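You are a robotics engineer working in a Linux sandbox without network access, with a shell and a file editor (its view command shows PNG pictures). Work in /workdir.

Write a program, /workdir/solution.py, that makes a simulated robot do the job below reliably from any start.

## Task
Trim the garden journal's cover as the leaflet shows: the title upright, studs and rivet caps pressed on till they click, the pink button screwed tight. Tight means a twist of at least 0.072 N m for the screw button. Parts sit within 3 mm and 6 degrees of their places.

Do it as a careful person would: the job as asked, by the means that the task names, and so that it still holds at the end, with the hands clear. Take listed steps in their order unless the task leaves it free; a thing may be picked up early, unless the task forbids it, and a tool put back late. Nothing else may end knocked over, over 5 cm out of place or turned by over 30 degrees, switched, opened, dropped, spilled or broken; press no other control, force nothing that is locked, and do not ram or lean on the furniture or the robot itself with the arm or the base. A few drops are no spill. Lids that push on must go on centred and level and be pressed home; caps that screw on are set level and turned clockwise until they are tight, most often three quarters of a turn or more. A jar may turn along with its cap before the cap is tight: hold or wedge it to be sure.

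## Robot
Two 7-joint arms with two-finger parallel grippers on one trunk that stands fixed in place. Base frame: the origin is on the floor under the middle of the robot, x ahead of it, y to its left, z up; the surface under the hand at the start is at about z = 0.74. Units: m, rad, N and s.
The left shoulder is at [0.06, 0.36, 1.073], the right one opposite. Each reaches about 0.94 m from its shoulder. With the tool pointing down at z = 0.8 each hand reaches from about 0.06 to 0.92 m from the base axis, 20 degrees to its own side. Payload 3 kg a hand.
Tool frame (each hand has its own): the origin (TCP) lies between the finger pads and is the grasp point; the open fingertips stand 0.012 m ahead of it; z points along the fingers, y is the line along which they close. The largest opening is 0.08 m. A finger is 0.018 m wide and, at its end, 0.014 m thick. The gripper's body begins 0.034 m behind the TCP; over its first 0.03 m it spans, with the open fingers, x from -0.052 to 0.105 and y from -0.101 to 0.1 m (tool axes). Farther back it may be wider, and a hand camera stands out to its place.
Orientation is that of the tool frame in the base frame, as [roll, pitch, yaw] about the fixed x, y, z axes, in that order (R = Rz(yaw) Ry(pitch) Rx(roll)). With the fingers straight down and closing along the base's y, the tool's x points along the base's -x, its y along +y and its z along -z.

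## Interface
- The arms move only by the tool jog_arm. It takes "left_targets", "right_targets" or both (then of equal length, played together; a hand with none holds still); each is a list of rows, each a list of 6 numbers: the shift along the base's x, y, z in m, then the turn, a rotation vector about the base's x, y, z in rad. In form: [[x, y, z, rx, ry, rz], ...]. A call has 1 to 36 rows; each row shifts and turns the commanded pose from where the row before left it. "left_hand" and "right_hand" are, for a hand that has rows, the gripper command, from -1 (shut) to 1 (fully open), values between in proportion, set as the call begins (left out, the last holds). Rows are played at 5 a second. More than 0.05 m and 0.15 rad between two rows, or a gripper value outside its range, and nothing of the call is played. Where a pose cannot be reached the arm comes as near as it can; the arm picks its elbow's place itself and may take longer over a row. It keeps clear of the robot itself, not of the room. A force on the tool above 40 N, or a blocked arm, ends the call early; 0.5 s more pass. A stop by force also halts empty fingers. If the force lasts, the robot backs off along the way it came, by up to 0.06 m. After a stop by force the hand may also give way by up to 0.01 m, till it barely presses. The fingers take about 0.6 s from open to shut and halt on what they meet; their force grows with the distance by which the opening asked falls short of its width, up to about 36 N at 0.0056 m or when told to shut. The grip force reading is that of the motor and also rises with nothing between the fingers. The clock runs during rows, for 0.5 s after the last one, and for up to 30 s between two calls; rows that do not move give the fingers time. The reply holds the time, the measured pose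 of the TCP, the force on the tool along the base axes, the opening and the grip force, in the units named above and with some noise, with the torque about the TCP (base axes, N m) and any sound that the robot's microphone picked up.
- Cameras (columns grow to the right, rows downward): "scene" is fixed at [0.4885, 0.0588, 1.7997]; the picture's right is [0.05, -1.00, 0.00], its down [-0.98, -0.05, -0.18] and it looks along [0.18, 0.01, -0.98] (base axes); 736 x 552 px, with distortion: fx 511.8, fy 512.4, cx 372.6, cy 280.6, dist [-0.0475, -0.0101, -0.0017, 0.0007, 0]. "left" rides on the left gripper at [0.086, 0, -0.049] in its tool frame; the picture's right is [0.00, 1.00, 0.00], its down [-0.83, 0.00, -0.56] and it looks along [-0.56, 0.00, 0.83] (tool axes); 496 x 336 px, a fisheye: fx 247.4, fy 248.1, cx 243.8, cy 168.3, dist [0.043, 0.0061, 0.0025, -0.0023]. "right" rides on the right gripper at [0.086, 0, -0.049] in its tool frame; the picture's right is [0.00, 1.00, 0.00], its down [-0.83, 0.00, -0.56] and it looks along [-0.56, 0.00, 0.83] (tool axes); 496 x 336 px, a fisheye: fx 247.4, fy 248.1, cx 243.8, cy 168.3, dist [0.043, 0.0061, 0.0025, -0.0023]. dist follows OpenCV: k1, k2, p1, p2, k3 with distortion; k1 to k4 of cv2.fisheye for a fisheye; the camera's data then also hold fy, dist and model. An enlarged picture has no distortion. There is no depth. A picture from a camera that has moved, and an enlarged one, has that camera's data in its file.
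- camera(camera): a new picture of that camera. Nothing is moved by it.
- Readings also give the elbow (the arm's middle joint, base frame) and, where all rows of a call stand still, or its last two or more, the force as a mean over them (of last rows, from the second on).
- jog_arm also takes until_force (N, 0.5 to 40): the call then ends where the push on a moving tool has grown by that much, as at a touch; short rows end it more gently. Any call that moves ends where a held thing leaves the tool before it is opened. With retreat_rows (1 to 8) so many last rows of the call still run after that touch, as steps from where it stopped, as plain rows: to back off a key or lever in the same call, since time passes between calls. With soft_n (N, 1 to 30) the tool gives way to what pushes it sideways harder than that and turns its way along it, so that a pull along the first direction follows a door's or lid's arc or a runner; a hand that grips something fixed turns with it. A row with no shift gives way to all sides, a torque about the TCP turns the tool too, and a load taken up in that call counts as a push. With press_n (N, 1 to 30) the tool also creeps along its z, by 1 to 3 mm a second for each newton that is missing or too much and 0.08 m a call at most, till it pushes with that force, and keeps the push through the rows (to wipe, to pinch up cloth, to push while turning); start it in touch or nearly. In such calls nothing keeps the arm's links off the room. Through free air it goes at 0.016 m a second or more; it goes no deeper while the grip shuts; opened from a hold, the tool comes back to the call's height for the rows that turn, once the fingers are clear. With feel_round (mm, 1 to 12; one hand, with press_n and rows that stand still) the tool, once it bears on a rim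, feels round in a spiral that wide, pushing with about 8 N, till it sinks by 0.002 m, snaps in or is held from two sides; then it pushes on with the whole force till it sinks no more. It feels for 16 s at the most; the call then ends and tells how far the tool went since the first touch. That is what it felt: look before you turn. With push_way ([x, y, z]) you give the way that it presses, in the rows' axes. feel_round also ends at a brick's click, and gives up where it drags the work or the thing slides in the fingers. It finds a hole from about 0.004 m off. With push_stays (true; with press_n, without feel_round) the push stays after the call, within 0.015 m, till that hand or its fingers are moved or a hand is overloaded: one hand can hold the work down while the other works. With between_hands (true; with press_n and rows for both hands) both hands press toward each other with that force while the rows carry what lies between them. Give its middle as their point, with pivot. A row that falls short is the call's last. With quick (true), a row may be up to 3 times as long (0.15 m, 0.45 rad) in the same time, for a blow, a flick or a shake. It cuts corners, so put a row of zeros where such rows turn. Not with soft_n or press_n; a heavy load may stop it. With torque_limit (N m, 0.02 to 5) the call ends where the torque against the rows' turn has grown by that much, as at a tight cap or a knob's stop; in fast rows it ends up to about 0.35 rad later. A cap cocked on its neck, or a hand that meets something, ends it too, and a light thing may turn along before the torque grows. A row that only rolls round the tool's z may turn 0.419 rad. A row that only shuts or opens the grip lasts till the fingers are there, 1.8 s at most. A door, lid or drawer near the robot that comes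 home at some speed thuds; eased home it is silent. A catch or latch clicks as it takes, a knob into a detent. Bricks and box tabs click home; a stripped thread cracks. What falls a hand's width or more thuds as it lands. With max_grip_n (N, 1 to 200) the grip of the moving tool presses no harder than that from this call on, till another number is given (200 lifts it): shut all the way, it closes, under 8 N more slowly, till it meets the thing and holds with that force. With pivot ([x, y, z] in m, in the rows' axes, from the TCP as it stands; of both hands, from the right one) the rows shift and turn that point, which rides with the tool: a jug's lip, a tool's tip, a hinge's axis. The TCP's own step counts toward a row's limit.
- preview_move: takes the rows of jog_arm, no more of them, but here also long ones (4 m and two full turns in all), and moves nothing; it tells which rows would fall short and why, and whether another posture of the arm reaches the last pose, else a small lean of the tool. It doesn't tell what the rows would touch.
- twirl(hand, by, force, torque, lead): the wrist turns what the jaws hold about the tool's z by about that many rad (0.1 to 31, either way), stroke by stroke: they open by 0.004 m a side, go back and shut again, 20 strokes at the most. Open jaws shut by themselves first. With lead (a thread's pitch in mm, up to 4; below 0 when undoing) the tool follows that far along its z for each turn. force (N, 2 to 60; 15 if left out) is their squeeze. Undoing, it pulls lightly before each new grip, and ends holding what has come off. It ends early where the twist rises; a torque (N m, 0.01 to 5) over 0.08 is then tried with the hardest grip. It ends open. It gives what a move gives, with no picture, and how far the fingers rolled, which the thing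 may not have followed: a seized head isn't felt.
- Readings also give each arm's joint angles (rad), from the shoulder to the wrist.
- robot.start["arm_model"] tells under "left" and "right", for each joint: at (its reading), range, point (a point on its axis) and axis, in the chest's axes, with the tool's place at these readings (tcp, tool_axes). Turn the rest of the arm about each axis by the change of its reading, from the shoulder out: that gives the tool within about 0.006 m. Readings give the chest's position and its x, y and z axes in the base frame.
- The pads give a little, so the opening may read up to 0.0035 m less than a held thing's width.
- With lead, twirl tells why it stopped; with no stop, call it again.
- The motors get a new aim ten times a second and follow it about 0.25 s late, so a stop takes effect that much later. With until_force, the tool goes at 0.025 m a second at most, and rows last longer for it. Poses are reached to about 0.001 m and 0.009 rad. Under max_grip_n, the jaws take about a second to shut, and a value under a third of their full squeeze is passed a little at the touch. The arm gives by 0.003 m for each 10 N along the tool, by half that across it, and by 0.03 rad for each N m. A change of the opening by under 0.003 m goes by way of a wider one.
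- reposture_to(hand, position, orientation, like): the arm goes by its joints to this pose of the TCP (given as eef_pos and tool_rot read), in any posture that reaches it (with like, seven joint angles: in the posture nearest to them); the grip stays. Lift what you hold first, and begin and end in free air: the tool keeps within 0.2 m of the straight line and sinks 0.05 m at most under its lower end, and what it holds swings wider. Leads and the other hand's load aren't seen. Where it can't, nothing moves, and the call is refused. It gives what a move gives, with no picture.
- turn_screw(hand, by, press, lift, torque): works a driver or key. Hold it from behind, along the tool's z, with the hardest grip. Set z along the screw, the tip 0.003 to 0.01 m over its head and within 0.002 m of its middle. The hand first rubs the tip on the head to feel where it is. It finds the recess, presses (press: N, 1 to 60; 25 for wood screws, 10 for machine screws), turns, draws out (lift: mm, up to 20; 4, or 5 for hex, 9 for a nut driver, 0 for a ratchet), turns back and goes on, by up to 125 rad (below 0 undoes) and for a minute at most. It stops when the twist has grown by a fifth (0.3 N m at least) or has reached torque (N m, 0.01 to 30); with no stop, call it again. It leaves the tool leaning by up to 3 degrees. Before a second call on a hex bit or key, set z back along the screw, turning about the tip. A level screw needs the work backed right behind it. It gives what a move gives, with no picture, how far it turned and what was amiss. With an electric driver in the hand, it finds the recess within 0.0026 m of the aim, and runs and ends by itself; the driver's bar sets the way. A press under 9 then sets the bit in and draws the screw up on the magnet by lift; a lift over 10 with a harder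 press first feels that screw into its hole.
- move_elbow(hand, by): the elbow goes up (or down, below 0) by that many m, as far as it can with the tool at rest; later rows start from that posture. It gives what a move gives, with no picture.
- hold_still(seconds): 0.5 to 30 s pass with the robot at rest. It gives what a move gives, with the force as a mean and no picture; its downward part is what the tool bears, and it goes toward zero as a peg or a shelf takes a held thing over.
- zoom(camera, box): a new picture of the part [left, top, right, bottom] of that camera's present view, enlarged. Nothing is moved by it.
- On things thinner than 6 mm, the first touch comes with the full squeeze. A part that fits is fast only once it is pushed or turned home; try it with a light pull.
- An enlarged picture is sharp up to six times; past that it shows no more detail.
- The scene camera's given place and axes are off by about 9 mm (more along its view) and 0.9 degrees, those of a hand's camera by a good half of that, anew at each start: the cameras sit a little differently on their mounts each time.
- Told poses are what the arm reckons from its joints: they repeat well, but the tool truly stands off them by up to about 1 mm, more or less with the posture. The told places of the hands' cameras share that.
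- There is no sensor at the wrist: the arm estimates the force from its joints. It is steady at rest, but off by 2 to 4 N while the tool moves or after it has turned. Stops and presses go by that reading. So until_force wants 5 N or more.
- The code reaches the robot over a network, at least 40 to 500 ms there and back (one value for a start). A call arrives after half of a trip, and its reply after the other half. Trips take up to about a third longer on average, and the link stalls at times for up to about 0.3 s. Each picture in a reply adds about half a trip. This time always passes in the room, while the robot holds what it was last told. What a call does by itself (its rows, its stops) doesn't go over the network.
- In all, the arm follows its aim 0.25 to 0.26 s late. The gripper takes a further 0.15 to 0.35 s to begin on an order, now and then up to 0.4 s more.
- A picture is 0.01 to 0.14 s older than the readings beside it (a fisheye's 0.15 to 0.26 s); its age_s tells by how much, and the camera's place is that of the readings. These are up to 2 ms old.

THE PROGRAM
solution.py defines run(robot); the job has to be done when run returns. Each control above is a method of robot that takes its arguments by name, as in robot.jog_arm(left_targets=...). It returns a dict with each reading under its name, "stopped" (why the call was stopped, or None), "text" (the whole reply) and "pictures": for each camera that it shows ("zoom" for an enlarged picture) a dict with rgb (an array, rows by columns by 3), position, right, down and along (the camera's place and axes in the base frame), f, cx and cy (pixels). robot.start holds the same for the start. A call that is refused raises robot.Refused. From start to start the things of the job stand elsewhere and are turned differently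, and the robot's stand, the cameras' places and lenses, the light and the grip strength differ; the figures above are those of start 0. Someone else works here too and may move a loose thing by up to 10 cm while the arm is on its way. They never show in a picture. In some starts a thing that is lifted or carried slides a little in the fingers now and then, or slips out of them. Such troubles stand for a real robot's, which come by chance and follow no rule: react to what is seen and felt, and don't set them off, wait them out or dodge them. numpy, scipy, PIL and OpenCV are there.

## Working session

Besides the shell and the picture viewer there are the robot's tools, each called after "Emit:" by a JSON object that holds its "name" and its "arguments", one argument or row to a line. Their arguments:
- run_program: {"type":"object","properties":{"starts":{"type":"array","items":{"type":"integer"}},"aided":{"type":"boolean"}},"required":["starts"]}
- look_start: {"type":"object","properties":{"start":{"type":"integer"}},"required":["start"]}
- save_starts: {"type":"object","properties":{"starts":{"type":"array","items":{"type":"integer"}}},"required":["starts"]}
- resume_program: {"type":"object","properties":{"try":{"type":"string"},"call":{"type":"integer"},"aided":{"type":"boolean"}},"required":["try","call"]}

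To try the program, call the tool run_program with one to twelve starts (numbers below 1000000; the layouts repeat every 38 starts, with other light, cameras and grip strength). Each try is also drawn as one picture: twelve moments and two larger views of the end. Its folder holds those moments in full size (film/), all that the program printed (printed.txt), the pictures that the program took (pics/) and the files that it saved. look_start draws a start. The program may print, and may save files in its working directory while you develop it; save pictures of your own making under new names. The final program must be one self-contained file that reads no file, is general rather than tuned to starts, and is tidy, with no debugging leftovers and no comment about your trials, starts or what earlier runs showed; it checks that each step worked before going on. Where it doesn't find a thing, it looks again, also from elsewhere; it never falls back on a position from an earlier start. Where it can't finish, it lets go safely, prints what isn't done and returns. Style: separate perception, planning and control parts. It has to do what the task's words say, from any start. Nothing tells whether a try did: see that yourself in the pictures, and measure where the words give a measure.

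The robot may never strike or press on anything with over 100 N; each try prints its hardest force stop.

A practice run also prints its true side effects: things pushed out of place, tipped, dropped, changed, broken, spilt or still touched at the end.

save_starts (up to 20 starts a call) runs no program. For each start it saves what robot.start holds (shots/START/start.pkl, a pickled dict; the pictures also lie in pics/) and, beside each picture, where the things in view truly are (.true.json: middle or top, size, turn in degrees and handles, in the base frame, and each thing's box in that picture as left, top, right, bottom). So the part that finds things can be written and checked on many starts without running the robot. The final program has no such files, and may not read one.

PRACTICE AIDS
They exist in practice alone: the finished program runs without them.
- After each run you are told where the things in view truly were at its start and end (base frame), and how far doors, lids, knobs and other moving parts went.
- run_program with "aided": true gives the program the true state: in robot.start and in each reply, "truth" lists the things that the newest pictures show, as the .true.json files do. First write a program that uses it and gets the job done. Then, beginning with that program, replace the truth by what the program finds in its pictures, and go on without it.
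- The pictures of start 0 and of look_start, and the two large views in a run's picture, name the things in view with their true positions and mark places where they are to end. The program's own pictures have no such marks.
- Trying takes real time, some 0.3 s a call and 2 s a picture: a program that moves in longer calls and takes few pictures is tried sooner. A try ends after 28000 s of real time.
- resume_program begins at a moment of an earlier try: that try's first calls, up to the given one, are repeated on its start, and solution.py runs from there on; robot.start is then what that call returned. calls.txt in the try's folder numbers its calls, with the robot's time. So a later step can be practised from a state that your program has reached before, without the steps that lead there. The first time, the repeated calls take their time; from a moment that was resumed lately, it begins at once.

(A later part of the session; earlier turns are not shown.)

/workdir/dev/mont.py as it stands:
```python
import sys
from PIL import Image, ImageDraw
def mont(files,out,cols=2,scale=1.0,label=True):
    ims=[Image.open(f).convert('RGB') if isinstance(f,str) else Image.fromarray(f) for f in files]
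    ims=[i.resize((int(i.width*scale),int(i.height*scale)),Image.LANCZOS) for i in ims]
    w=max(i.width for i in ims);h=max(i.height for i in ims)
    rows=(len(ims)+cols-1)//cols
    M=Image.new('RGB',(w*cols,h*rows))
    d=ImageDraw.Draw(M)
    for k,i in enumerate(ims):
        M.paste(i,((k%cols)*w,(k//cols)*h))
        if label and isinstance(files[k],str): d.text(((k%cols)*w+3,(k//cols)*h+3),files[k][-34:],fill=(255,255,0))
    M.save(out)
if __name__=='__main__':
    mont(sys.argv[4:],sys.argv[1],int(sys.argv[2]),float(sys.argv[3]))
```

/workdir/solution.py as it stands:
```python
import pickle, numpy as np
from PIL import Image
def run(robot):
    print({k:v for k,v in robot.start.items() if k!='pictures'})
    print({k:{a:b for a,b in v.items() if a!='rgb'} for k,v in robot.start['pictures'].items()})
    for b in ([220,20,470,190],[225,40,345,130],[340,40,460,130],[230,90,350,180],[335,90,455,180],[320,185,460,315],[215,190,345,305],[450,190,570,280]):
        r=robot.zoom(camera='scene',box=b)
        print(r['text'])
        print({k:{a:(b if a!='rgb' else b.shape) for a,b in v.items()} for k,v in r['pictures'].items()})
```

View /workdir/v/a.png

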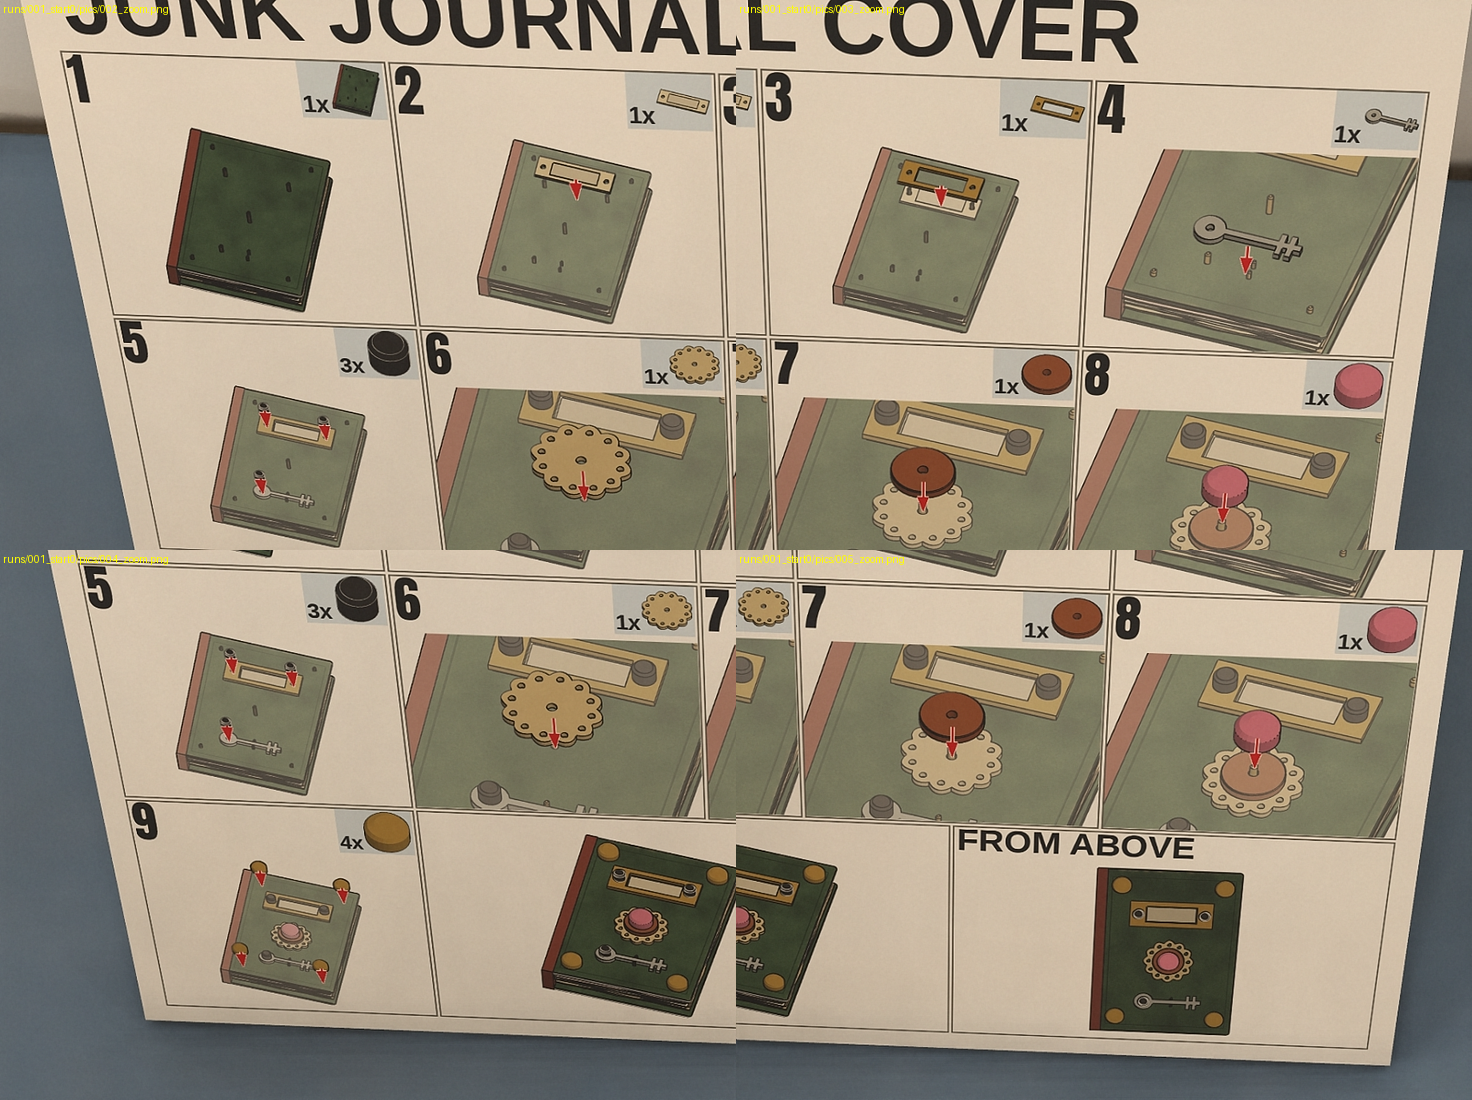

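View /workdir/v/b.png

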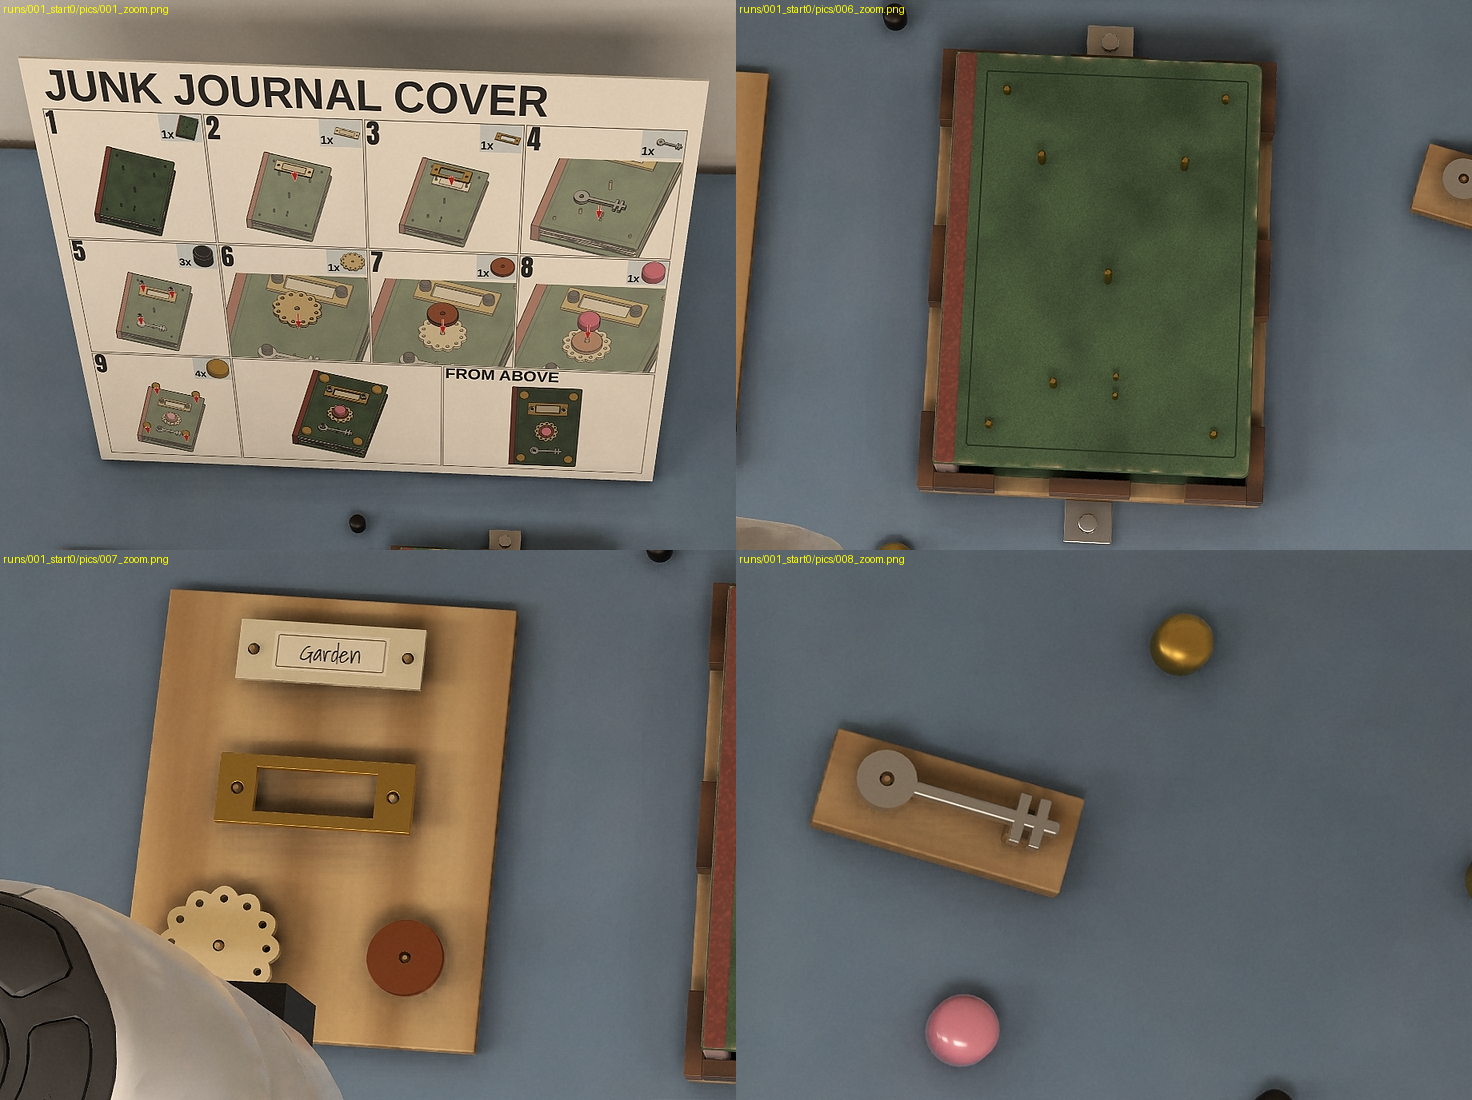

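```bash
cd /workdir; cat > dev/s1.py <<'E'
import pickle,json,numpy as np,sys
sys.path.insert(0,'dev')
from mont import mont
ims=[]
for s in range(20):
    st=pickle.load(open(f'shots/{s}/start.pkl','rb'))
    p=st['pictures']['scene']
    ims.append(p['rgb'][0:440,60:700])
    T=json.load(open(f'shots/{s}/pics/000_scene.true.json'))['things']
    print(s,p['position'],p['along'],p['f'],st['left_eef_pos'],st['right_eef_pos'])
    print('    ',' | '.join(f"{t['name'].split()[-1]} {t['centre'][0]:.2f},{t['centre'][1]:.2f}"+(f",{t['yaw']:.0f}" if t['name'].split()[-1] in('card','charm','board','journal') else '')+(f" {t['size']} {t['foot_top_z']}" if 'journal' in t['name'] else '') for t in T if t['name'].split()[-1] not in ('frame','rosette','bezel')))
mont(ims,'v/a.png',4,0.6)
E
python3 dev/s1.py
```

```text
0 [0.4885 0.0588 1.7997] [ 0.1819  0.0096 -0.9833] 511.8 [0.5385, 0.2272, 1.0904] [0.5006, -0.199, 1.0897]
     card 0.81,0.30,-91 | charm 0.79,-0.15,-104 | stud 0.85,-0.24 | stud 0.57,-0.04 | stud 0.59,0.14 | stud 0.77,-0.35 | cap 0.64,-0.26 | cap 0.69,-0.27 | cap 0.87,0.16 | button 0.71,-0.16 | board 0.74,0.31,-91 | journal 0.74,0.05,-90 [0.152, 0.208, 0.052] [0.748, 0.799]
1 [ 0.298  -0.7553  1.5805] [ 0.2566  0.7581 -0.5995] 703.6 [0.5591, 0.3546, 1.0268] [0.4147, -0.5847, 0.9974]
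     card 0.67,0.38,-103 | charm 0.66,-0.09,-74 | stud 0.48,-0.11 | stud 0.77,-0.15 | stud 0.57,-0.12 | stud 0.77,-0.04 | cap 0.73,-0.00 | cap 0.82,-0.03 | cap 0.49,0.18 | button 0.66,0.02 | board 0.60,0.39,-103 | journal 0.69,0.15,-90 [0.152, 0.208, 0.052] [0.748, 0.799]
2 [0.4674 0.3278 1.8127] [ 0.1501 -0.2369 -0.9599] 672.2 [0.467, 0.3648, 1.0286] [0.4827, -0.0469, 1.0433]
     card 0.77,0.36,-95 | charm 0.77,-0.15,-125 | stud 0.87,-0.18 | stud 0.50,0.13 | stud 0.54,-0.15 | stud 0.53,0.01 | cap 0.84,0.10 | cap 0.61,-0.10 | cap 0.48,-0.07 | button 0.67,-0.12 | board 0.70,0.36,-95 | journal 0.69,0.10,-90 [0.152, 0.208, 0.052] [0.748, 0.799] | rest 0.77,-0.15
3 [ 0.4072 -0.6618  1.3498] [ 0.3775  0.7519 -0.5405] 683.4 [0.5504, 0.2302, 1.0603] [0.4945, -0.1984, 1.044]
     card 0.85,0.32,-86 | charm 0.76,-0.18,-91 | stud 0.51,-0.10 | stud 0.85,-0.30 | stud 0.54,0.05 | stud 0.77,-0.10 | cap 0.87,-0.07 | cap 0.69,-0.10 | cap 0.81,-0.12 | button 0.88,0.04 | journal 0.74,0.10,-90 [0.152, 0.208, 0.052] [0.748, 0.799] | rest 0.76,-0.18 | board 0.78,0.31,-86
4 [ 0.5926 -0.8354  1.0608] [-0.0538  0.9734 -0.2228] 633.1 [0.5164, 0.2955, 1.0577] [0.5872, -0.2309, 1.0225]
     card 0.69,0.29,-112 | charm 0.71,-0.14,-87 | stud 0.82,-0.25 | stud 0.45,-0.04 | stud 0.81,-0.06 | stud 0.50,-0.09 | cap 0.77,-0.26 | cap 0.67,-0.05 | cap 0.63,-0.07 | button 0.49,-0.15 | rest 0.71,-0.14 | board 0.62,0.32,-112 | journal 0.69,0.10,-90 [0.152, 0.208, 0.052] [0.748, 0.799]
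5 [ 0.0757 -0.6286  1.2628] [ 0.5595  0.6999 -0.444 ] 695.1 [0.6171, 0.2537, 1.0011] [0.5389, -0.1942, 1.0653]
     card 0.73,0.34,-78 | charm 0.80,-0.17,-111 | stud 0.63,-0.10 | stud 0.47,-0.09 | stud 0.67,-0.32 | stud 0.82,-0.25 | cap 0.72,-0.26 | cap 0.73,-0.09 | cap 0.66,-0.03 | button 0.68,-0.07 | board 0.66,0.32,-78 | journal 0.74,0.10,-90 [0.152, 0.208, 0.052] [0.748, 0.799] | rest 0.80,-0.17
6 [0.4773 0.6895 1.5426] [ 0.2922 -0.543  -0.7873] 648.7 [0.4456, 0.403, 1.0075] [0.5722, -0.1277, 1.0593]
     card 0.86,0.43,-82 | charm 0.69,-0.01,-61 | stud 0.70,-0.11 | stud 0.80,0.03 | stud 0.50,-0.07 | stud 0.81,-0.22 | cap 0.68,0.07 | cap 0.70,-0.22 | cap 0.64,-0.13 | button 0.60,0.02 | rest 0.69,-0.01 | journal 0.74,0.20,-90 [0.152, 0.208, 0.052] [0.748, 0.799] | board 0.79,0.42,-82
7 [0.1226 0.5925 1.3161] [ 0.6545 -0.5384 -0.5309] 703.6 [0.5354, 0.4251, 1.073] [0.5843, -0.1351, 1.0601]
     card 0.80,0.37,-91 | charm 0.77,-0.01,-91 | stud 0.57,-0.18 | stud 0.71,0.26 | stud 0.69,-0.12 | stud 0.83,-0.06 | cap 0.82,-0.01 | cap 0.51,-0.12 | cap 0.54,0.10 | button 0.65,-0.08 | board 0.72,0.37,-91 | rest 0.77,-0.01 | journal 0.69,0.15,-90 [0.152, 0.208, 0.052] [0.748, 0.799]
8 [0.0533 0.6313 1.3709] [ 0.6001 -0.6147 -0.5119] 703.6 [0.582, 0.1836, 1.0371] [0.5851, -0.3349, 1.0156]
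     card 0.79,0.31,-76 | charm 0.77,-0.16,-105 | stud 0.59,-0.13 | stud 0.46,-0.31 | stud 0.64,-0.20 | stud 0.83,-0.16 | cap 0.77,-0.25 | cap 0.81,-0.24 | cap 0.47,-0.24 | button 0.64,-0.26 | board 0.72,0.29,-76 | journal 0.69,0.00,-90 [0.152, 0.208, 0.052] [0.748, 0.799] | rest 0.77,-0.16
9 [ 0.2463 -0.5329  1.3667] [ 0.3898  0.736  -0.5535] 678.9 [0.4747, 0.3587, 1.034] [0.4791, -0.0769, 1.0594]
     card 0.73,0.34,-90 | charm 0.63,-0.12,-115 | stud 0.62,0.23 | stud 0.52,0.10 | stud 0.69,-0.03 | stud 0.77,-0.02 | cap 0.73,-0.10 | cap 0.79,-0.09 | cap 0.59,-0.04 | button 0.82,-0.14 | board 0.66,0.34,-90 | rest 0.63,-0.12 | journal 0.69,0.10,-90 [0.152, 0.208, 0.052] [0.748, 0.799]
10 [ 0.2157 -0.6733  1.0848] [ 0.405   0.8626 -0.303 ] 703.6 [0.5405, 0.2665, 1.0105] [0.5163, -0.1094, 1.0181]
     card 0.80,0.41,-74 | charm 0.64,-0.12,-118 | stud 0.81,0.02 | stud 0.52,-0.04 | stud 0.73,0.02 | stud 0.57,-0.16 | cap 0.62,-0.20 | cap 0.83,-0.08 | cap 0.48,-0.23 | button 0.39,-0.14 | rest 0.64,-0.12 | journal 0.69,0.15,-90 [0.152, 0.208, 0.052] [0.748, 0.799] | board 0.73,0.39,-74
11 [0.3883 0.0286 1.796 ] [ 0.2324 -0.052  -0.9712] 606.6 [0.6377, 0.2794, 1.0997] [0.6082, -0.2553, 1.0004]
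     card 0.67,0.28,-56 | charm 0.75,-0.26,-119 | stud 0.58,-0.32 | stud 0.61,-0.18 | stud 0.69,-0.16 | stud 0.63,-0.12 | cap 0.83,0.04 | cap 0.78,-0.12 | cap 0.64,-0.35 | button 0.85,-0.36 | rest 0.75,-0.26 | journal 0.69,0.00,-90 [0.152, 0.208, 0.052] [0.748, 0.799] | board 0.61,0.24,-56
12 [ 0.0331 -0.6312  1.2312] [ 0.6447  0.6483 -0.4051] 644.2 [0.6379, 0.1791, 1.0149] [0.6145, -0.2622, 1.0138]
     card 0.66,0.30,-53 | charm 0.74,-0.27,-114 | stud 0.67,-0.17 | stud 0.60,-0.32 | stud 0.65,-0.43 | stud 0.83,-0.07 | cap 0.58,-0.24 | cap 0.50,-0.11 | cap 0.72,-0.17 | button 0.48,-0.03 | board 0.60,0.25,-53 | rest 0.74,-0.27 | journal 0.69,0.00,-90 [0.152, 0.208, 0.052] [0.748, 0.799]
13 [ 0.398  -0.7367  1.1588] [ 0.1566  0.9094 -0.3854] 612.8 [0.5607, 0.3897, 1.0612] [0.6128, -0.1036, 1.0821]
     card 0.73,0.45,-83 | charm 0.70,-0.13,-70 | stud 0.69,-0.21 | stud 0.44,0.05 | stud 0.46,0.21 | stud 0.58,0.00 | cap 0.55,-0.26 | cap 0.69,0.01 | cap 0.88,-0.09 | button 0.76,-0.04 | board 0.66,0.44,-83 | rest 0.70,-0.12 | journal 0.69,0.15,-90 [0.152, 0.208, 0.052] [0.748, 0.799]
14 [ 0.1861 -0.5791  1.3454] [ 0.385   0.7378 -0.5545] 609.9 [0.5372, 0.4412, 1.0335] [0.4823, -0.0533, 1.0038]
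     card 0.76,0.36,-87 | charm 0.69,-0.02,-67 | stud 0.48,0.14 | stud 0.51,0.04 | stud 0.61,-0.03 | stud 0.63,-0.18 | cap 0.55,0.06 | cap 0.59,-0.27 | cap 0.74,-0.13 | button 0.57,-0.08 | board 0.69,0.36,-87 | rest 0.69,-0.02 | journal 0.69,0.15,-90 [0.152, 0.208, 0.052] [0.748, 0.799]
15 [ 0.1851 -0.6853  1.1463] [ 0.4996  0.7922 -0.3504] 703.6 [0.4881, 0.3024, 1.0663] [0.6085, -0.1777, 1.0103]
     card 0.81,0.35,-76 | charm 0.79,-0.15,-116 | stud 0.89,-0.04 | stud 0.86,-0.17 | stud 0.63,-0.32 | stud 0.61,-0.05 | cap 0.56,-0.03 | cap 0.84,-0.01 | cap 0.68,-0.30 | button 0.69,-0.03 | rest 0.79,-0.14 | journal 0.74,0.10,-90 [0.152, 0.208, 0.052] [0.748, 0.799] | board 0.74,0.33,-76
16 [ 0.1503 -0.7528  1.1271] [ 0.5075  0.8059 -0.3049] 612.0 [0.4885, 0.1777, 1.0805] [0.5388, -0.268, 1.025]
     card 0.67,0.29,-94 | charm 0.75,-0.18,-119 | stud 0.44,-0.11 | stud 0.69,-0.09 | stud 0.79,-0.09 | stud 0.79,-0.35 | cap 0.68,-0.38 | cap 0.49,-0.25 | cap 0.49,-0.00 | button 0.55,-0.16 | rest 0.75,-0.17 | board 0.60,0.29,-94 | journal 0.69,0.05,-90 [0.152, 0.208, 0.052] [0.748, 0.799]
17 [ 0.4736 -0.7233  1.3541] [ 0.16    0.803  -0.5741] 624.6 [0.5561, 0.3856, 1.0908] [0.5699, -0.1856, 1.055]
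     card 0.77,0.29,-88 | charm 0.81,-0.17,-113 | stud 0.88,0.18 | stud 0.53,0.08 | stud 0.59,-0.25 | stud 0.76,-0.32 | cap 0.59,0.10 | cap 0.68,-0.22 | cap 0.60,-0.16 | button 0.89,-0.19 | board 0.70,0.28,-88 | rest 0.81,-0.17 | journal 0.74,0.05,-90 [0.152, 0.208, 0.052] [0.748, 0.799]
18 [ 0.3559 -0.7254  1.2688] [ 0.2936  0.8343 -0.4665] 677.5 [0.5758, 0.319, 0.9979] [0.5619, -0.1527, 1.0296]
     card 0.64,0.35,-58 | charm 0.81,-0.09,-117 | stud 0.75,-0.21 | stud 0.65,-0.16 | stud 0.47,-0.14 | stud 0.82,-0.27 | cap 0.56,-0.11 | cap 0.73,-0.14 | cap 0.91,-0.17 | button 0.55,-0.04 | board 0.58,0.31,-58 | journal 0.69,0.05,-90 [0.152, 0.208, 0.052] [0.748, 0.799] | rest 0.81,-0.09
19 [ 0.0973 -0.5461  1.2188] [ 0.5391  0.7256 -0.4277] 703.6 [0.5269, 0.3813, 1.0293] [0.5811, -0.0971, 1.0845]
     card 0.77,0.33,-118 | charm 0.77,-0.06,-69 | stud 0.54,0.33 | stud 0.48,-0.10 | stud 0.55,-0.03 | stud 0.61,-0.05 | cap 0.65,-0.04 | cap 0.52,0.21 | cap 0.61,-0.25 | button 0.71,-0.09 | board 0.70,0.37,-118 | rest 0.77,-0.06 | journal 0.69,0.10,-90 [0.152, 0.208, 0.052] [0.748, 0.799]
```

View /workdir/v/a.png

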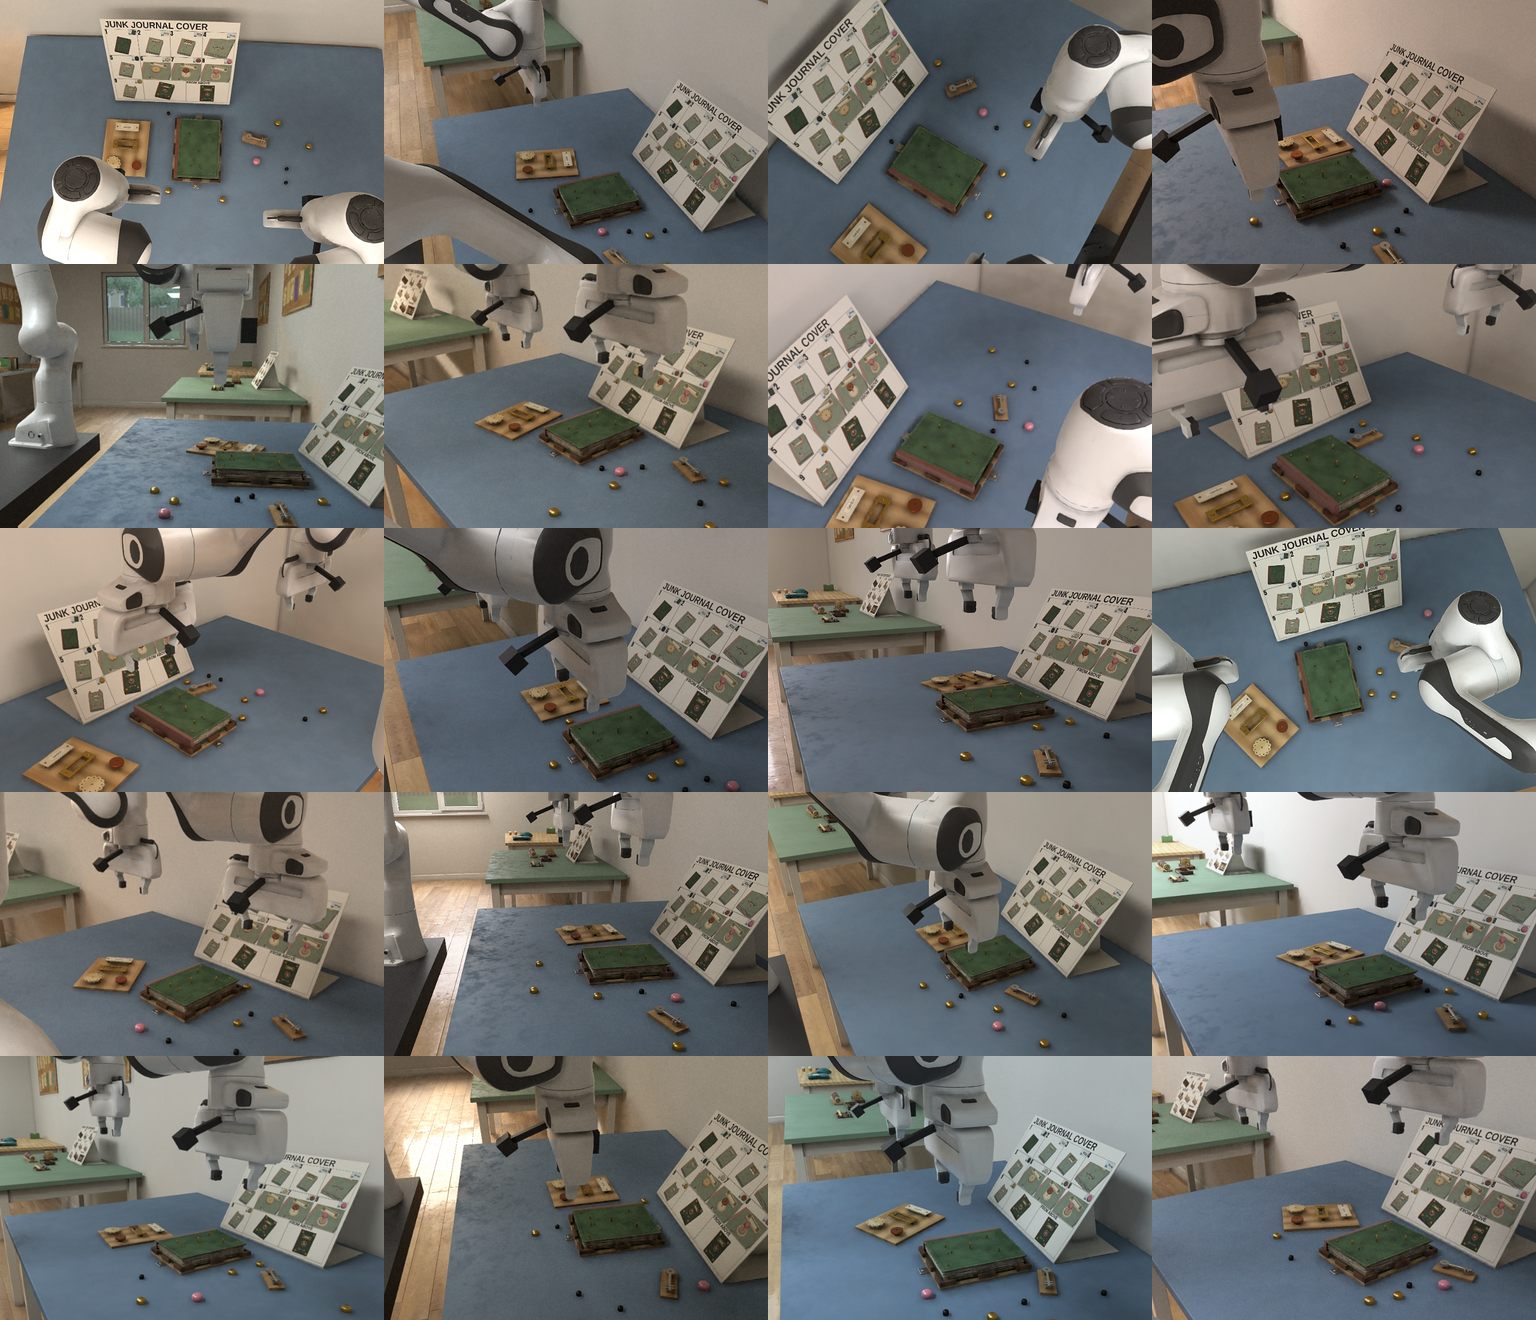

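```bash
cd /workdir; cat > dev/base.py <<'E'
import pickle, time, numpy as np, cv2
from scipy.spatial.transform import Rotation as Rot
def down(yaw=0.0, lean=0.0, side=0.0):
    return Rot.from_euler('z',yaw).as_matrix()@np.diag([-1.,1,-1])@Rot.from_euler('yx',[lean,side]).as_matrix()
LOG=[]
class Arm:
    def __init__(s,robot,side):
        s.robot=robot; s.side=side; s.take(robot.start)
    def take(s,r):
        s.r=r; s.pos=np.array(r[s.side+'_eef_pos']); s.R=Rot.from_euler('xyz',r[s.side+'_tool_rot']).as_matrix()
        s.F=np.array(r[s.side+'_ft_force']); s.T=np.array(r[s.side+'_torque']); s.open=r[s.side+'_opening']; s.q=np.array(r[s.side+'_joint angles'])
        return r
    def show(s,tag=''):
        extra=[l for l in s.r['text'].split('\n') if not l.startswith(('left_','right_','chest','clock'))]
        print(tag,s.side[0],s.r['clock'],s.pos,np.round(s.r[s.side+'_tool_rot'],3),'F',s.F,'T',s.T,'o',s.open,s.r[s.side+'_grip_force'],s.r['stopped'],extra)
    def jog(s,rows,width=None,**k):
        k[s.side+'_targets']=[[float(v) for v in r] for r in rows]
        if width is not None: k[s.side+'_hand']=float(np.clip(width/0.04-1,-1,1))
        return s.take(s.robot.jog_arm(**k))
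    def go(s,p,R=None,step=0.04,turn=0.14,still=0,**k):
        R=s.R if R is None else R
        d=np.array(p)-s.pos; w=Rot.from_matrix(R@s.R.T).as_rotvec()
        n=int(max(1,np.ceil(np.linalg.norm(d)/step),np.ceil(np.linalg.norm(w)/turn)))
        return s.jog([np.r_[d,w]/n]*n+[np.zeros(6)]*still,**k)
    def pic(s,box=None,tag=''):
        r=s.robot.camera(camera=s.side) if box is None else s.robot.zoom(camera=s.side,box=[int(b) for b in box])
        p=list(r['pictures'].values())[0]
        LOG.append(dict(pic=p,pos=s.pos.copy(),R=s.R.copy(),side=s.side,tag=tag,q=s.q,truth=r.get('truth'),open=s.open,box=box))
        return r
def dump(): pickle.dump(LOG,open('log.pkl','wb'))
E
cat > dev/e1.py <<'E'
def run(robot):
    L=Arm(robot,'left');R=Arm(robot,'right')
    t=time.time()
    r=L.go([0.76,0.05,0.90],down(0)); L.show(); print(r.keys(),r['pictures'].keys(),time.time()-t)
    r=L.pic(); print(r.keys(),r['text'],time.time()-t)
    r=L.pic([0,0,496,336]); print(r['text'],{a:(b if a!='rgb' else b.shape) for a,b in r['pictures']['zoom'].items()},time.time()-t)
    r=L.pic([124,84,372,252]); print(r['text'],{a:(b if a!='rgb' else b.shape) for a,b in r['pictures']['zoom'].items()},time.time()-t)
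    L.jog([np.zeros(6)]);L.show()
    L.jog([np.zeros(6)]);L.show()
    L.go([0.74,0.05,0.825],down(0),width=0.03); L.show()
    L.pic([124,168,372,336])
    L.pic([203,190,286,246])
    L.go([0.79,0.05,0.825],down(-np.pi/2),width=0.0); L.show(); print(L.q)
    L.pic([124,168,372,336])
    L.go([0.79,0.05,0.87]); 
    L.go([0.811,0.305,0.87],width=0.05); L.show(); print(L.q)
    L.go([0.811,0.305,0.79]); L.show(); print(L.q)
    L.pic([124,168,372,336])
    L.pic()
    L.go([0.811,0.305,0.87]); 
    L.go([0.746,0.305,0.87],down(np.pi/2)); L.show(); print(L.q)
    L.go([0.746,0.305,0.79]); L.show(); print(L.q)
    L.pic([124,168,372,336])
    L.go([0.62,0.30,0.85],down(0,-0.5),width=0.08);
    L.go([0.60,0.30,0.79]); L.show(); print(L.q)
    L.pic([124,168,372,336])
    R.go([0.74,-0.16,0.85],down(0,-0.5));R.go([0.72,-0.16,0.79]);R.show()
    R.pic([124,168,372,336])
    R.pic()
    print(time.time()-t)
    dump()
E
cat dev/base.py dev/e1.py > solution.py
```

```text
(no output)
```

Emit:
{"name": "run_program", "arguments": {
  "starts": [0],
  "aided": true
}}

```text
start 0: the program ran to its end; ended at 33 s after 27 calls; force stops 0; side effects: none; picture: runs/003_start0/film.png
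truly, at the start (base frame, m): title card middle [0.811, 0.305, 0.758], turned -91.0 degrees; label frame middle [0.746, 0.307, 0.759], turned -91.0 degrees; lace rosette middle [0.675, 0.343, 0.759], turned -91.0 degrees; copper bezel middle [0.673, 0.26, 0.76], turned -91.0 degrees; key charm middle [0.789, -0.154, 0.759], turned -104.0 degrees; corner stud middle [0.855, -0.237, 0.746], turned -89.0 degrees; corner stud middle [0.57, -0.045, 0.746], turned -159.0 degrees; corner stud middle [0.59, 0.145, 0.746], turned -32.0 degrees; corner stud middle [0.774, -0.347, 0.746], turned 62.0 degrees; rivet cap middle [0.639, -0.264, 0.745], turned 177.0 degrees; rivet cap middle [0.688, -0.268, 0.745], turned 158.0 degrees; rivet cap middle [0.874, 0.162, 0.745], turned 74.0 degrees; screw button middle [0.71, -0.16, 0.748], turned 102.0 degrees; peg board middle [0.739, 0.307, 0.751], turned -91.0 degrees; garden journal middle [0.74, 0.05, 0.774], turned -90.0 degrees
truly, at the end (base frame, m): title card middle [0.811, 0.305, 0.758], turned -91.0 degrees; label frame middle [0.746, 0.307, 0.759], turned -91.0 degrees; lace rosette middle [0.675, 0.343, 0.759], turned -91.0 degrees; copper bezel middle [0.673, 0.26, 0.76], turned -91.0 degrees; key charm middle [0.789, -0.154, 0.759], turned -104.0 degrees; corner stud middle [0.855, -0.237, 0.746], turned -89.0 degrees; corner stud middle [0.57, -0.045, 0.746], turned -159.0 degrees; corner stud middle [0.59, 0.145, 0.746], turned -32.0 degrees; corner stud middle [0.774, -0.347, 0.746], turned 62.0 degrees; rivet cap middle [0.639, -0.264, 0.745], turned 177.0 degrees; rivet cap middle [0.688, -0.268, 0.745], turned 158.0 degrees; rivet cap middle [0.874, 0.162, 0.745], turned 74.0 degrees; screw button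 middle [0.71, -0.16, 0.748], turned 102.0 degrees; charm rest middle [0.789, -0.153, 0.751], turned -104.0 degrees; peg board middle [0.739, 0.307, 0.751], turned -91.0 degrees; garden journal middle [0.74, 0.05, 0.774], turned -90.0 degrees
0.8251, 0.0012, 0.565 ]), 'along': array([ 5.650e-01, -3.000e-04, -8.251e-01]), 'f': 441.5, 'cx': 238.1, 'cy': 248.4, 'age_s': 0.218, 'rgb': (496, 496, 3)} 4.799290180206299
 l 5.0 [0.7599 0.0499 0.8997] [ 3.141e+00  2.000e-03 -3.140e+00] F [ 0.9 -1.2  0.3] T [ 0.    0.1  -0.05] o 0.0799 0.1 None ["left joints allow a turn about the tool's z of: [4.363, -1.745]"]
 l 6.0 [0.7599 0.0499 0.8997] [ 3.141e+00  2.000e-03 -3.140e+00] F [ 0.9 -1.2  0.4] T [-0.01  0.09 -0.07] o 0.0799 0.1 None ["left joints allow a turn about the tool's z of: [4.363, -1.745]"]
 l 8.4 [0.7401 0.0499 0.8244] [ 3.141  0.    -3.14 ] F [-0.4 -0.2 -0.6] T [-0.04  0.11 -0.03] o 0.0302 0.0 None ["left joints allow a turn about the tool's z of: [4.363, -1.92]"]
 l 12.2 [0.791  0.0498 0.8252] [-3.141e+00 -3.000e-03  1.567e+00] F [-2.4  0.1  2.3] T [ 0.   -0.28 -0.32] o 0.0 26.1 None ["left joints allow a turn about the tool's z of: [2.618, -3.316]"]
[ 0.239  1.203  0.349  0.824 -0.36   1.162 -1.056]
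 l 15.7 [0.8109 0.3047 0.8698] [ 3.142e+00 -2.000e-03  1.564e+00] F [-1.5 -0.4  1.8] T [-0.09 -0.12 -0.39] o 0.05 0.2 None ["left joints allow a turn about the tool's z of: [2.443, -3.84]"]
[-0.157  0.911  0.339  1.246 -0.312  1.035 -1.358]
 l 17.0 [0.8114 0.3046 0.7906] [-3.142 -0.004  1.567] F [-3.  -1.   1.9] T [ 0.19 -0.28 -0.34] o 0.05 0.1 None ["left joints allow a turn about the tool's z of: [2.443, -3.84]"]
[-0.134  1.045  0.307  1.21  -0.335  0.934 -1.347]
 l 23.8 [0.7546 0.307  0.8698] [-3.138e+00  2.000e-03 -1.185e+00] F [-3.3  0.2  1.8] T [ 0.02 -0.4  -0.29] o 0.05 0.0 None ['left hand out of reach, approached as far as the arm can: row 21 (row 21: joint 7 at its end (1 is at the shoulder); short by 0.002 m and 0.122 rad)', "left joints allow a turn about the tool's z of: [0.0, -5.76]"]
[-0.827  1.539  1.55   1.504 -1.543  1.553 -3.651]
 l 25.1 [0.7456 0.3031 0.7901] [-3.14   0.007 -1.181] F [-4.6 -0.7  3.1] T [ 0.17 -0.56 -0.47] o 0.05 0.0 None ["left joints allow a turn about the tool's z of: [0.0, -5.76]"]
[-0.803  1.468  1.311  1.522 -1.457  1.323 -3.632]
 l 28.4 [0.6003 0.3001 0.7904] [-3.127  0.004 -1.202] F [-3.   0.6  1.9] T [ 0.03 -0.38 -0.44] o 0.0799 0.2 None ["left joints allow a turn about the tool's z of: [0.175, -5.411]"]
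[-1.148  1.375  1.316  2.112 -1.545  1.253 -3.407]
 r 32.4 [ 0.7199 -0.1594  0.7908] [3.138 0.505 3.14 ] F [ 0.8 -2.1  0.5] T [ 0.27 -0.16  0.01] o 0.0799 0.2 None ["right joints allow a turn about the tool's z of: [2.618, -5.061]"]
31.484320878982544
```

```bash
cd /workdir; ls runs/003_start0 runs/003_start0/pics; head -c 3000 runs/003_start0/printed.txt; cat runs/003_start0/calls.txt | cut -c1-200 | head -12; python3 dev/mont.py v/a.png 3 1 runs/003_start0/pics/*_zoom.png
```

```text
runs/003_start0:
calls.txt
film
film.png
log.pkl
pics
printed.txt
solution.py

runs/003_start0/pics:
000_left.json
000_left.png
000_right.json
000_right.png
000_scene.json
000_scene.png
002_left.json
002_left.png
003_zoom.json
003_zoom.png
004_zoom.json
004_zoom.png
009_zoom.json
009_zoom.png
010_zoom.json
010_zoom.png
013_zoom.json
013_zoom.png
017_zoom.json
017_zoom.png
018_left.json
018_left.png
024_zoom.json
024_zoom.png
027_zoom.json
027_zoom.png
031_zoom.json
031_zoom.png
032_right.json
032_right.png
 l 3.2 [0.7599 0.0499 0.8996] [ 3.141e+00  2.000e-03 -3.140e+00] F [ 1.  -1.2  0.1] T [ 0.    0.11 -0.04] o 0.0799 0.1 None ["left joints allow a turn about the tool's z of: [4.363, -1.745]"]
dict_keys(['stopped', 'text', 'clock', 'left_eef_pos', 'left_tool_rot', 'left_ft_force', 'left_torque', 'left_opening', 'left_grip_force', 'left_joint angles', 'left_elbow', 'right_eef_pos', 'right_tool_rot', 'right_ft_force', 'right_torque', 'right_opening', 'right_grip_force', 'right_joint angles', 'right_elbow', "left joints allow a turn about the tool's z of", 'chest position', 'chest axes', 'truth', 'pictures']) dict_keys([]) 2.2434680461883545
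dict_keys(['stopped', 'text', 'taken', 'truth', 'pictures']) taken 3.2036690711975098
0.47 times; it has an f, cx and cy of its own {'position': array([0.6736, 0.0496, 0.9485]), 'right': array([-8.e-04,  1.e+00, -1.e-03]), 'down': array([0.8251, 0.0012, 0.5651]), 'along': array([ 5.651e-01, -3.000e-04, -8.251e-01]), 'f': 115.7, 'cx': 247.8, 'cy': 247.8, 'age_s': 0.199, 'rgb': (496, 496, 3)} 4.01007080078125
1.78 times; it has an f, cx and cy of its own {'position': array([0.6736, 0.0496, 0.9485]), 'right': array([-8.e-04,  1.e+00, -1.e-03]), 'down': array([0.8251, 0.0012, 0.565 ]), 'along': array([ 5.650e-01, -3.000e-04, -8.251e-01]), 'f': 441.5, 'cx': 238.1, 'cy': 248.4, 'age_s': 0.218, 'rgb': (496, 496, 3)} 4.799290180206299
 l 5.0 [0.7599 0.0499 0.8997] [ 3.141e+00  2.000e-03 -3.140e+00] F [ 0.9 -1.2  0.3] T [ 0.    0.1  -0.05] o 0.0799 0.1 None ["left joints allow a turn about the tool's z of: [4.363, -1.745]"]
 l 6.0 [0.7599 0.0499 0.8997] [ 3.141e+00  2.000e-03 -3.140e+00] F [ 0.9 -1.2  0.4] T [-0.01  0.09 -0.07] o 0.0799 0.1 None ["left joints allow a turn about the tool's z of: [4.363, -1.745]"]
 l 8.4 [0.7401 0.0499 0.8244] [ 3.141  0.    -3.14 ] F [-0.4 -0.2 -0.6] T [-0.04  0.11 -0.03] o 0.0302 0.0 None ["left joints allow a turn about the tool's z of: [4.363, -1.92]"]
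 l 12.2 [0.791  0.0498 0.8252] [-3.141e+00 -3.000e-03  1.567e+00] F [-2.4  0.1  2.3] T [ 0.   -0.28 -0.32] o 0.0 26.1 None ["left joints allow a turn about the tool's z of: [2.618, -3.316]"]
[ 0.239  1.203  0.349  0.824 -0.36   1.162 -1.056]
 l 15.7 [0.8109 0.3047 0.8698] [ 3.142e+00 -2.000e-03  1.564e+00] F [-1.5 -0.4  1.8] T [-0.09 -0.12 -0.39] o 0.05 0.2 None ["left joints allow a turn about the tool's z of: [2.443, -3.84]"]
[-0.157  0.911  0.339  1.246 -0.312  1.035 -1.358]
 l 17.0 [0.8114 0.3046 0.7906] [-3.142 -0.004  1.567] F [-3.  -1.   1.9] T [ 0.19 -0.28 -0.34] o 0.05 0.1 None ["left joints allow a turn about the tool's z of: [2.443, -3.84]"]
[-0.134  1.045  0.307  1.21  -0.335  0.934 -1.347]
 l 23.8 [0.7546 0.307  0.8698] [-3.138e+00  2.000e-03 -1.185e+00] F [-3.3  0.2  1.8] T [ 0.02 -0.4  -0.29] o 0.05 0.0 None ['left hand out of reach, approached as far as the arm can: row 21 (row 21: joint 7 at its end (1 is at the shoulder); short by 0.002 m and 0.122 rad)', "left joints allow a turn about the tool's z of: [0.0, -5.76]"]
[-1 3.2 s jog_arm
2 3.4 s camera
3 3.7 s zoom
4 4.0 s zoom
5 5.0 s jog_arm
6 6.0 s jog_arm
7 8.4 s jog_arm
8 8.6 s zoom
9 8.9 s zoom
10 12.2 s jog_arm
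11 12.4 s zoom
12 13.6 s jog_arm
```

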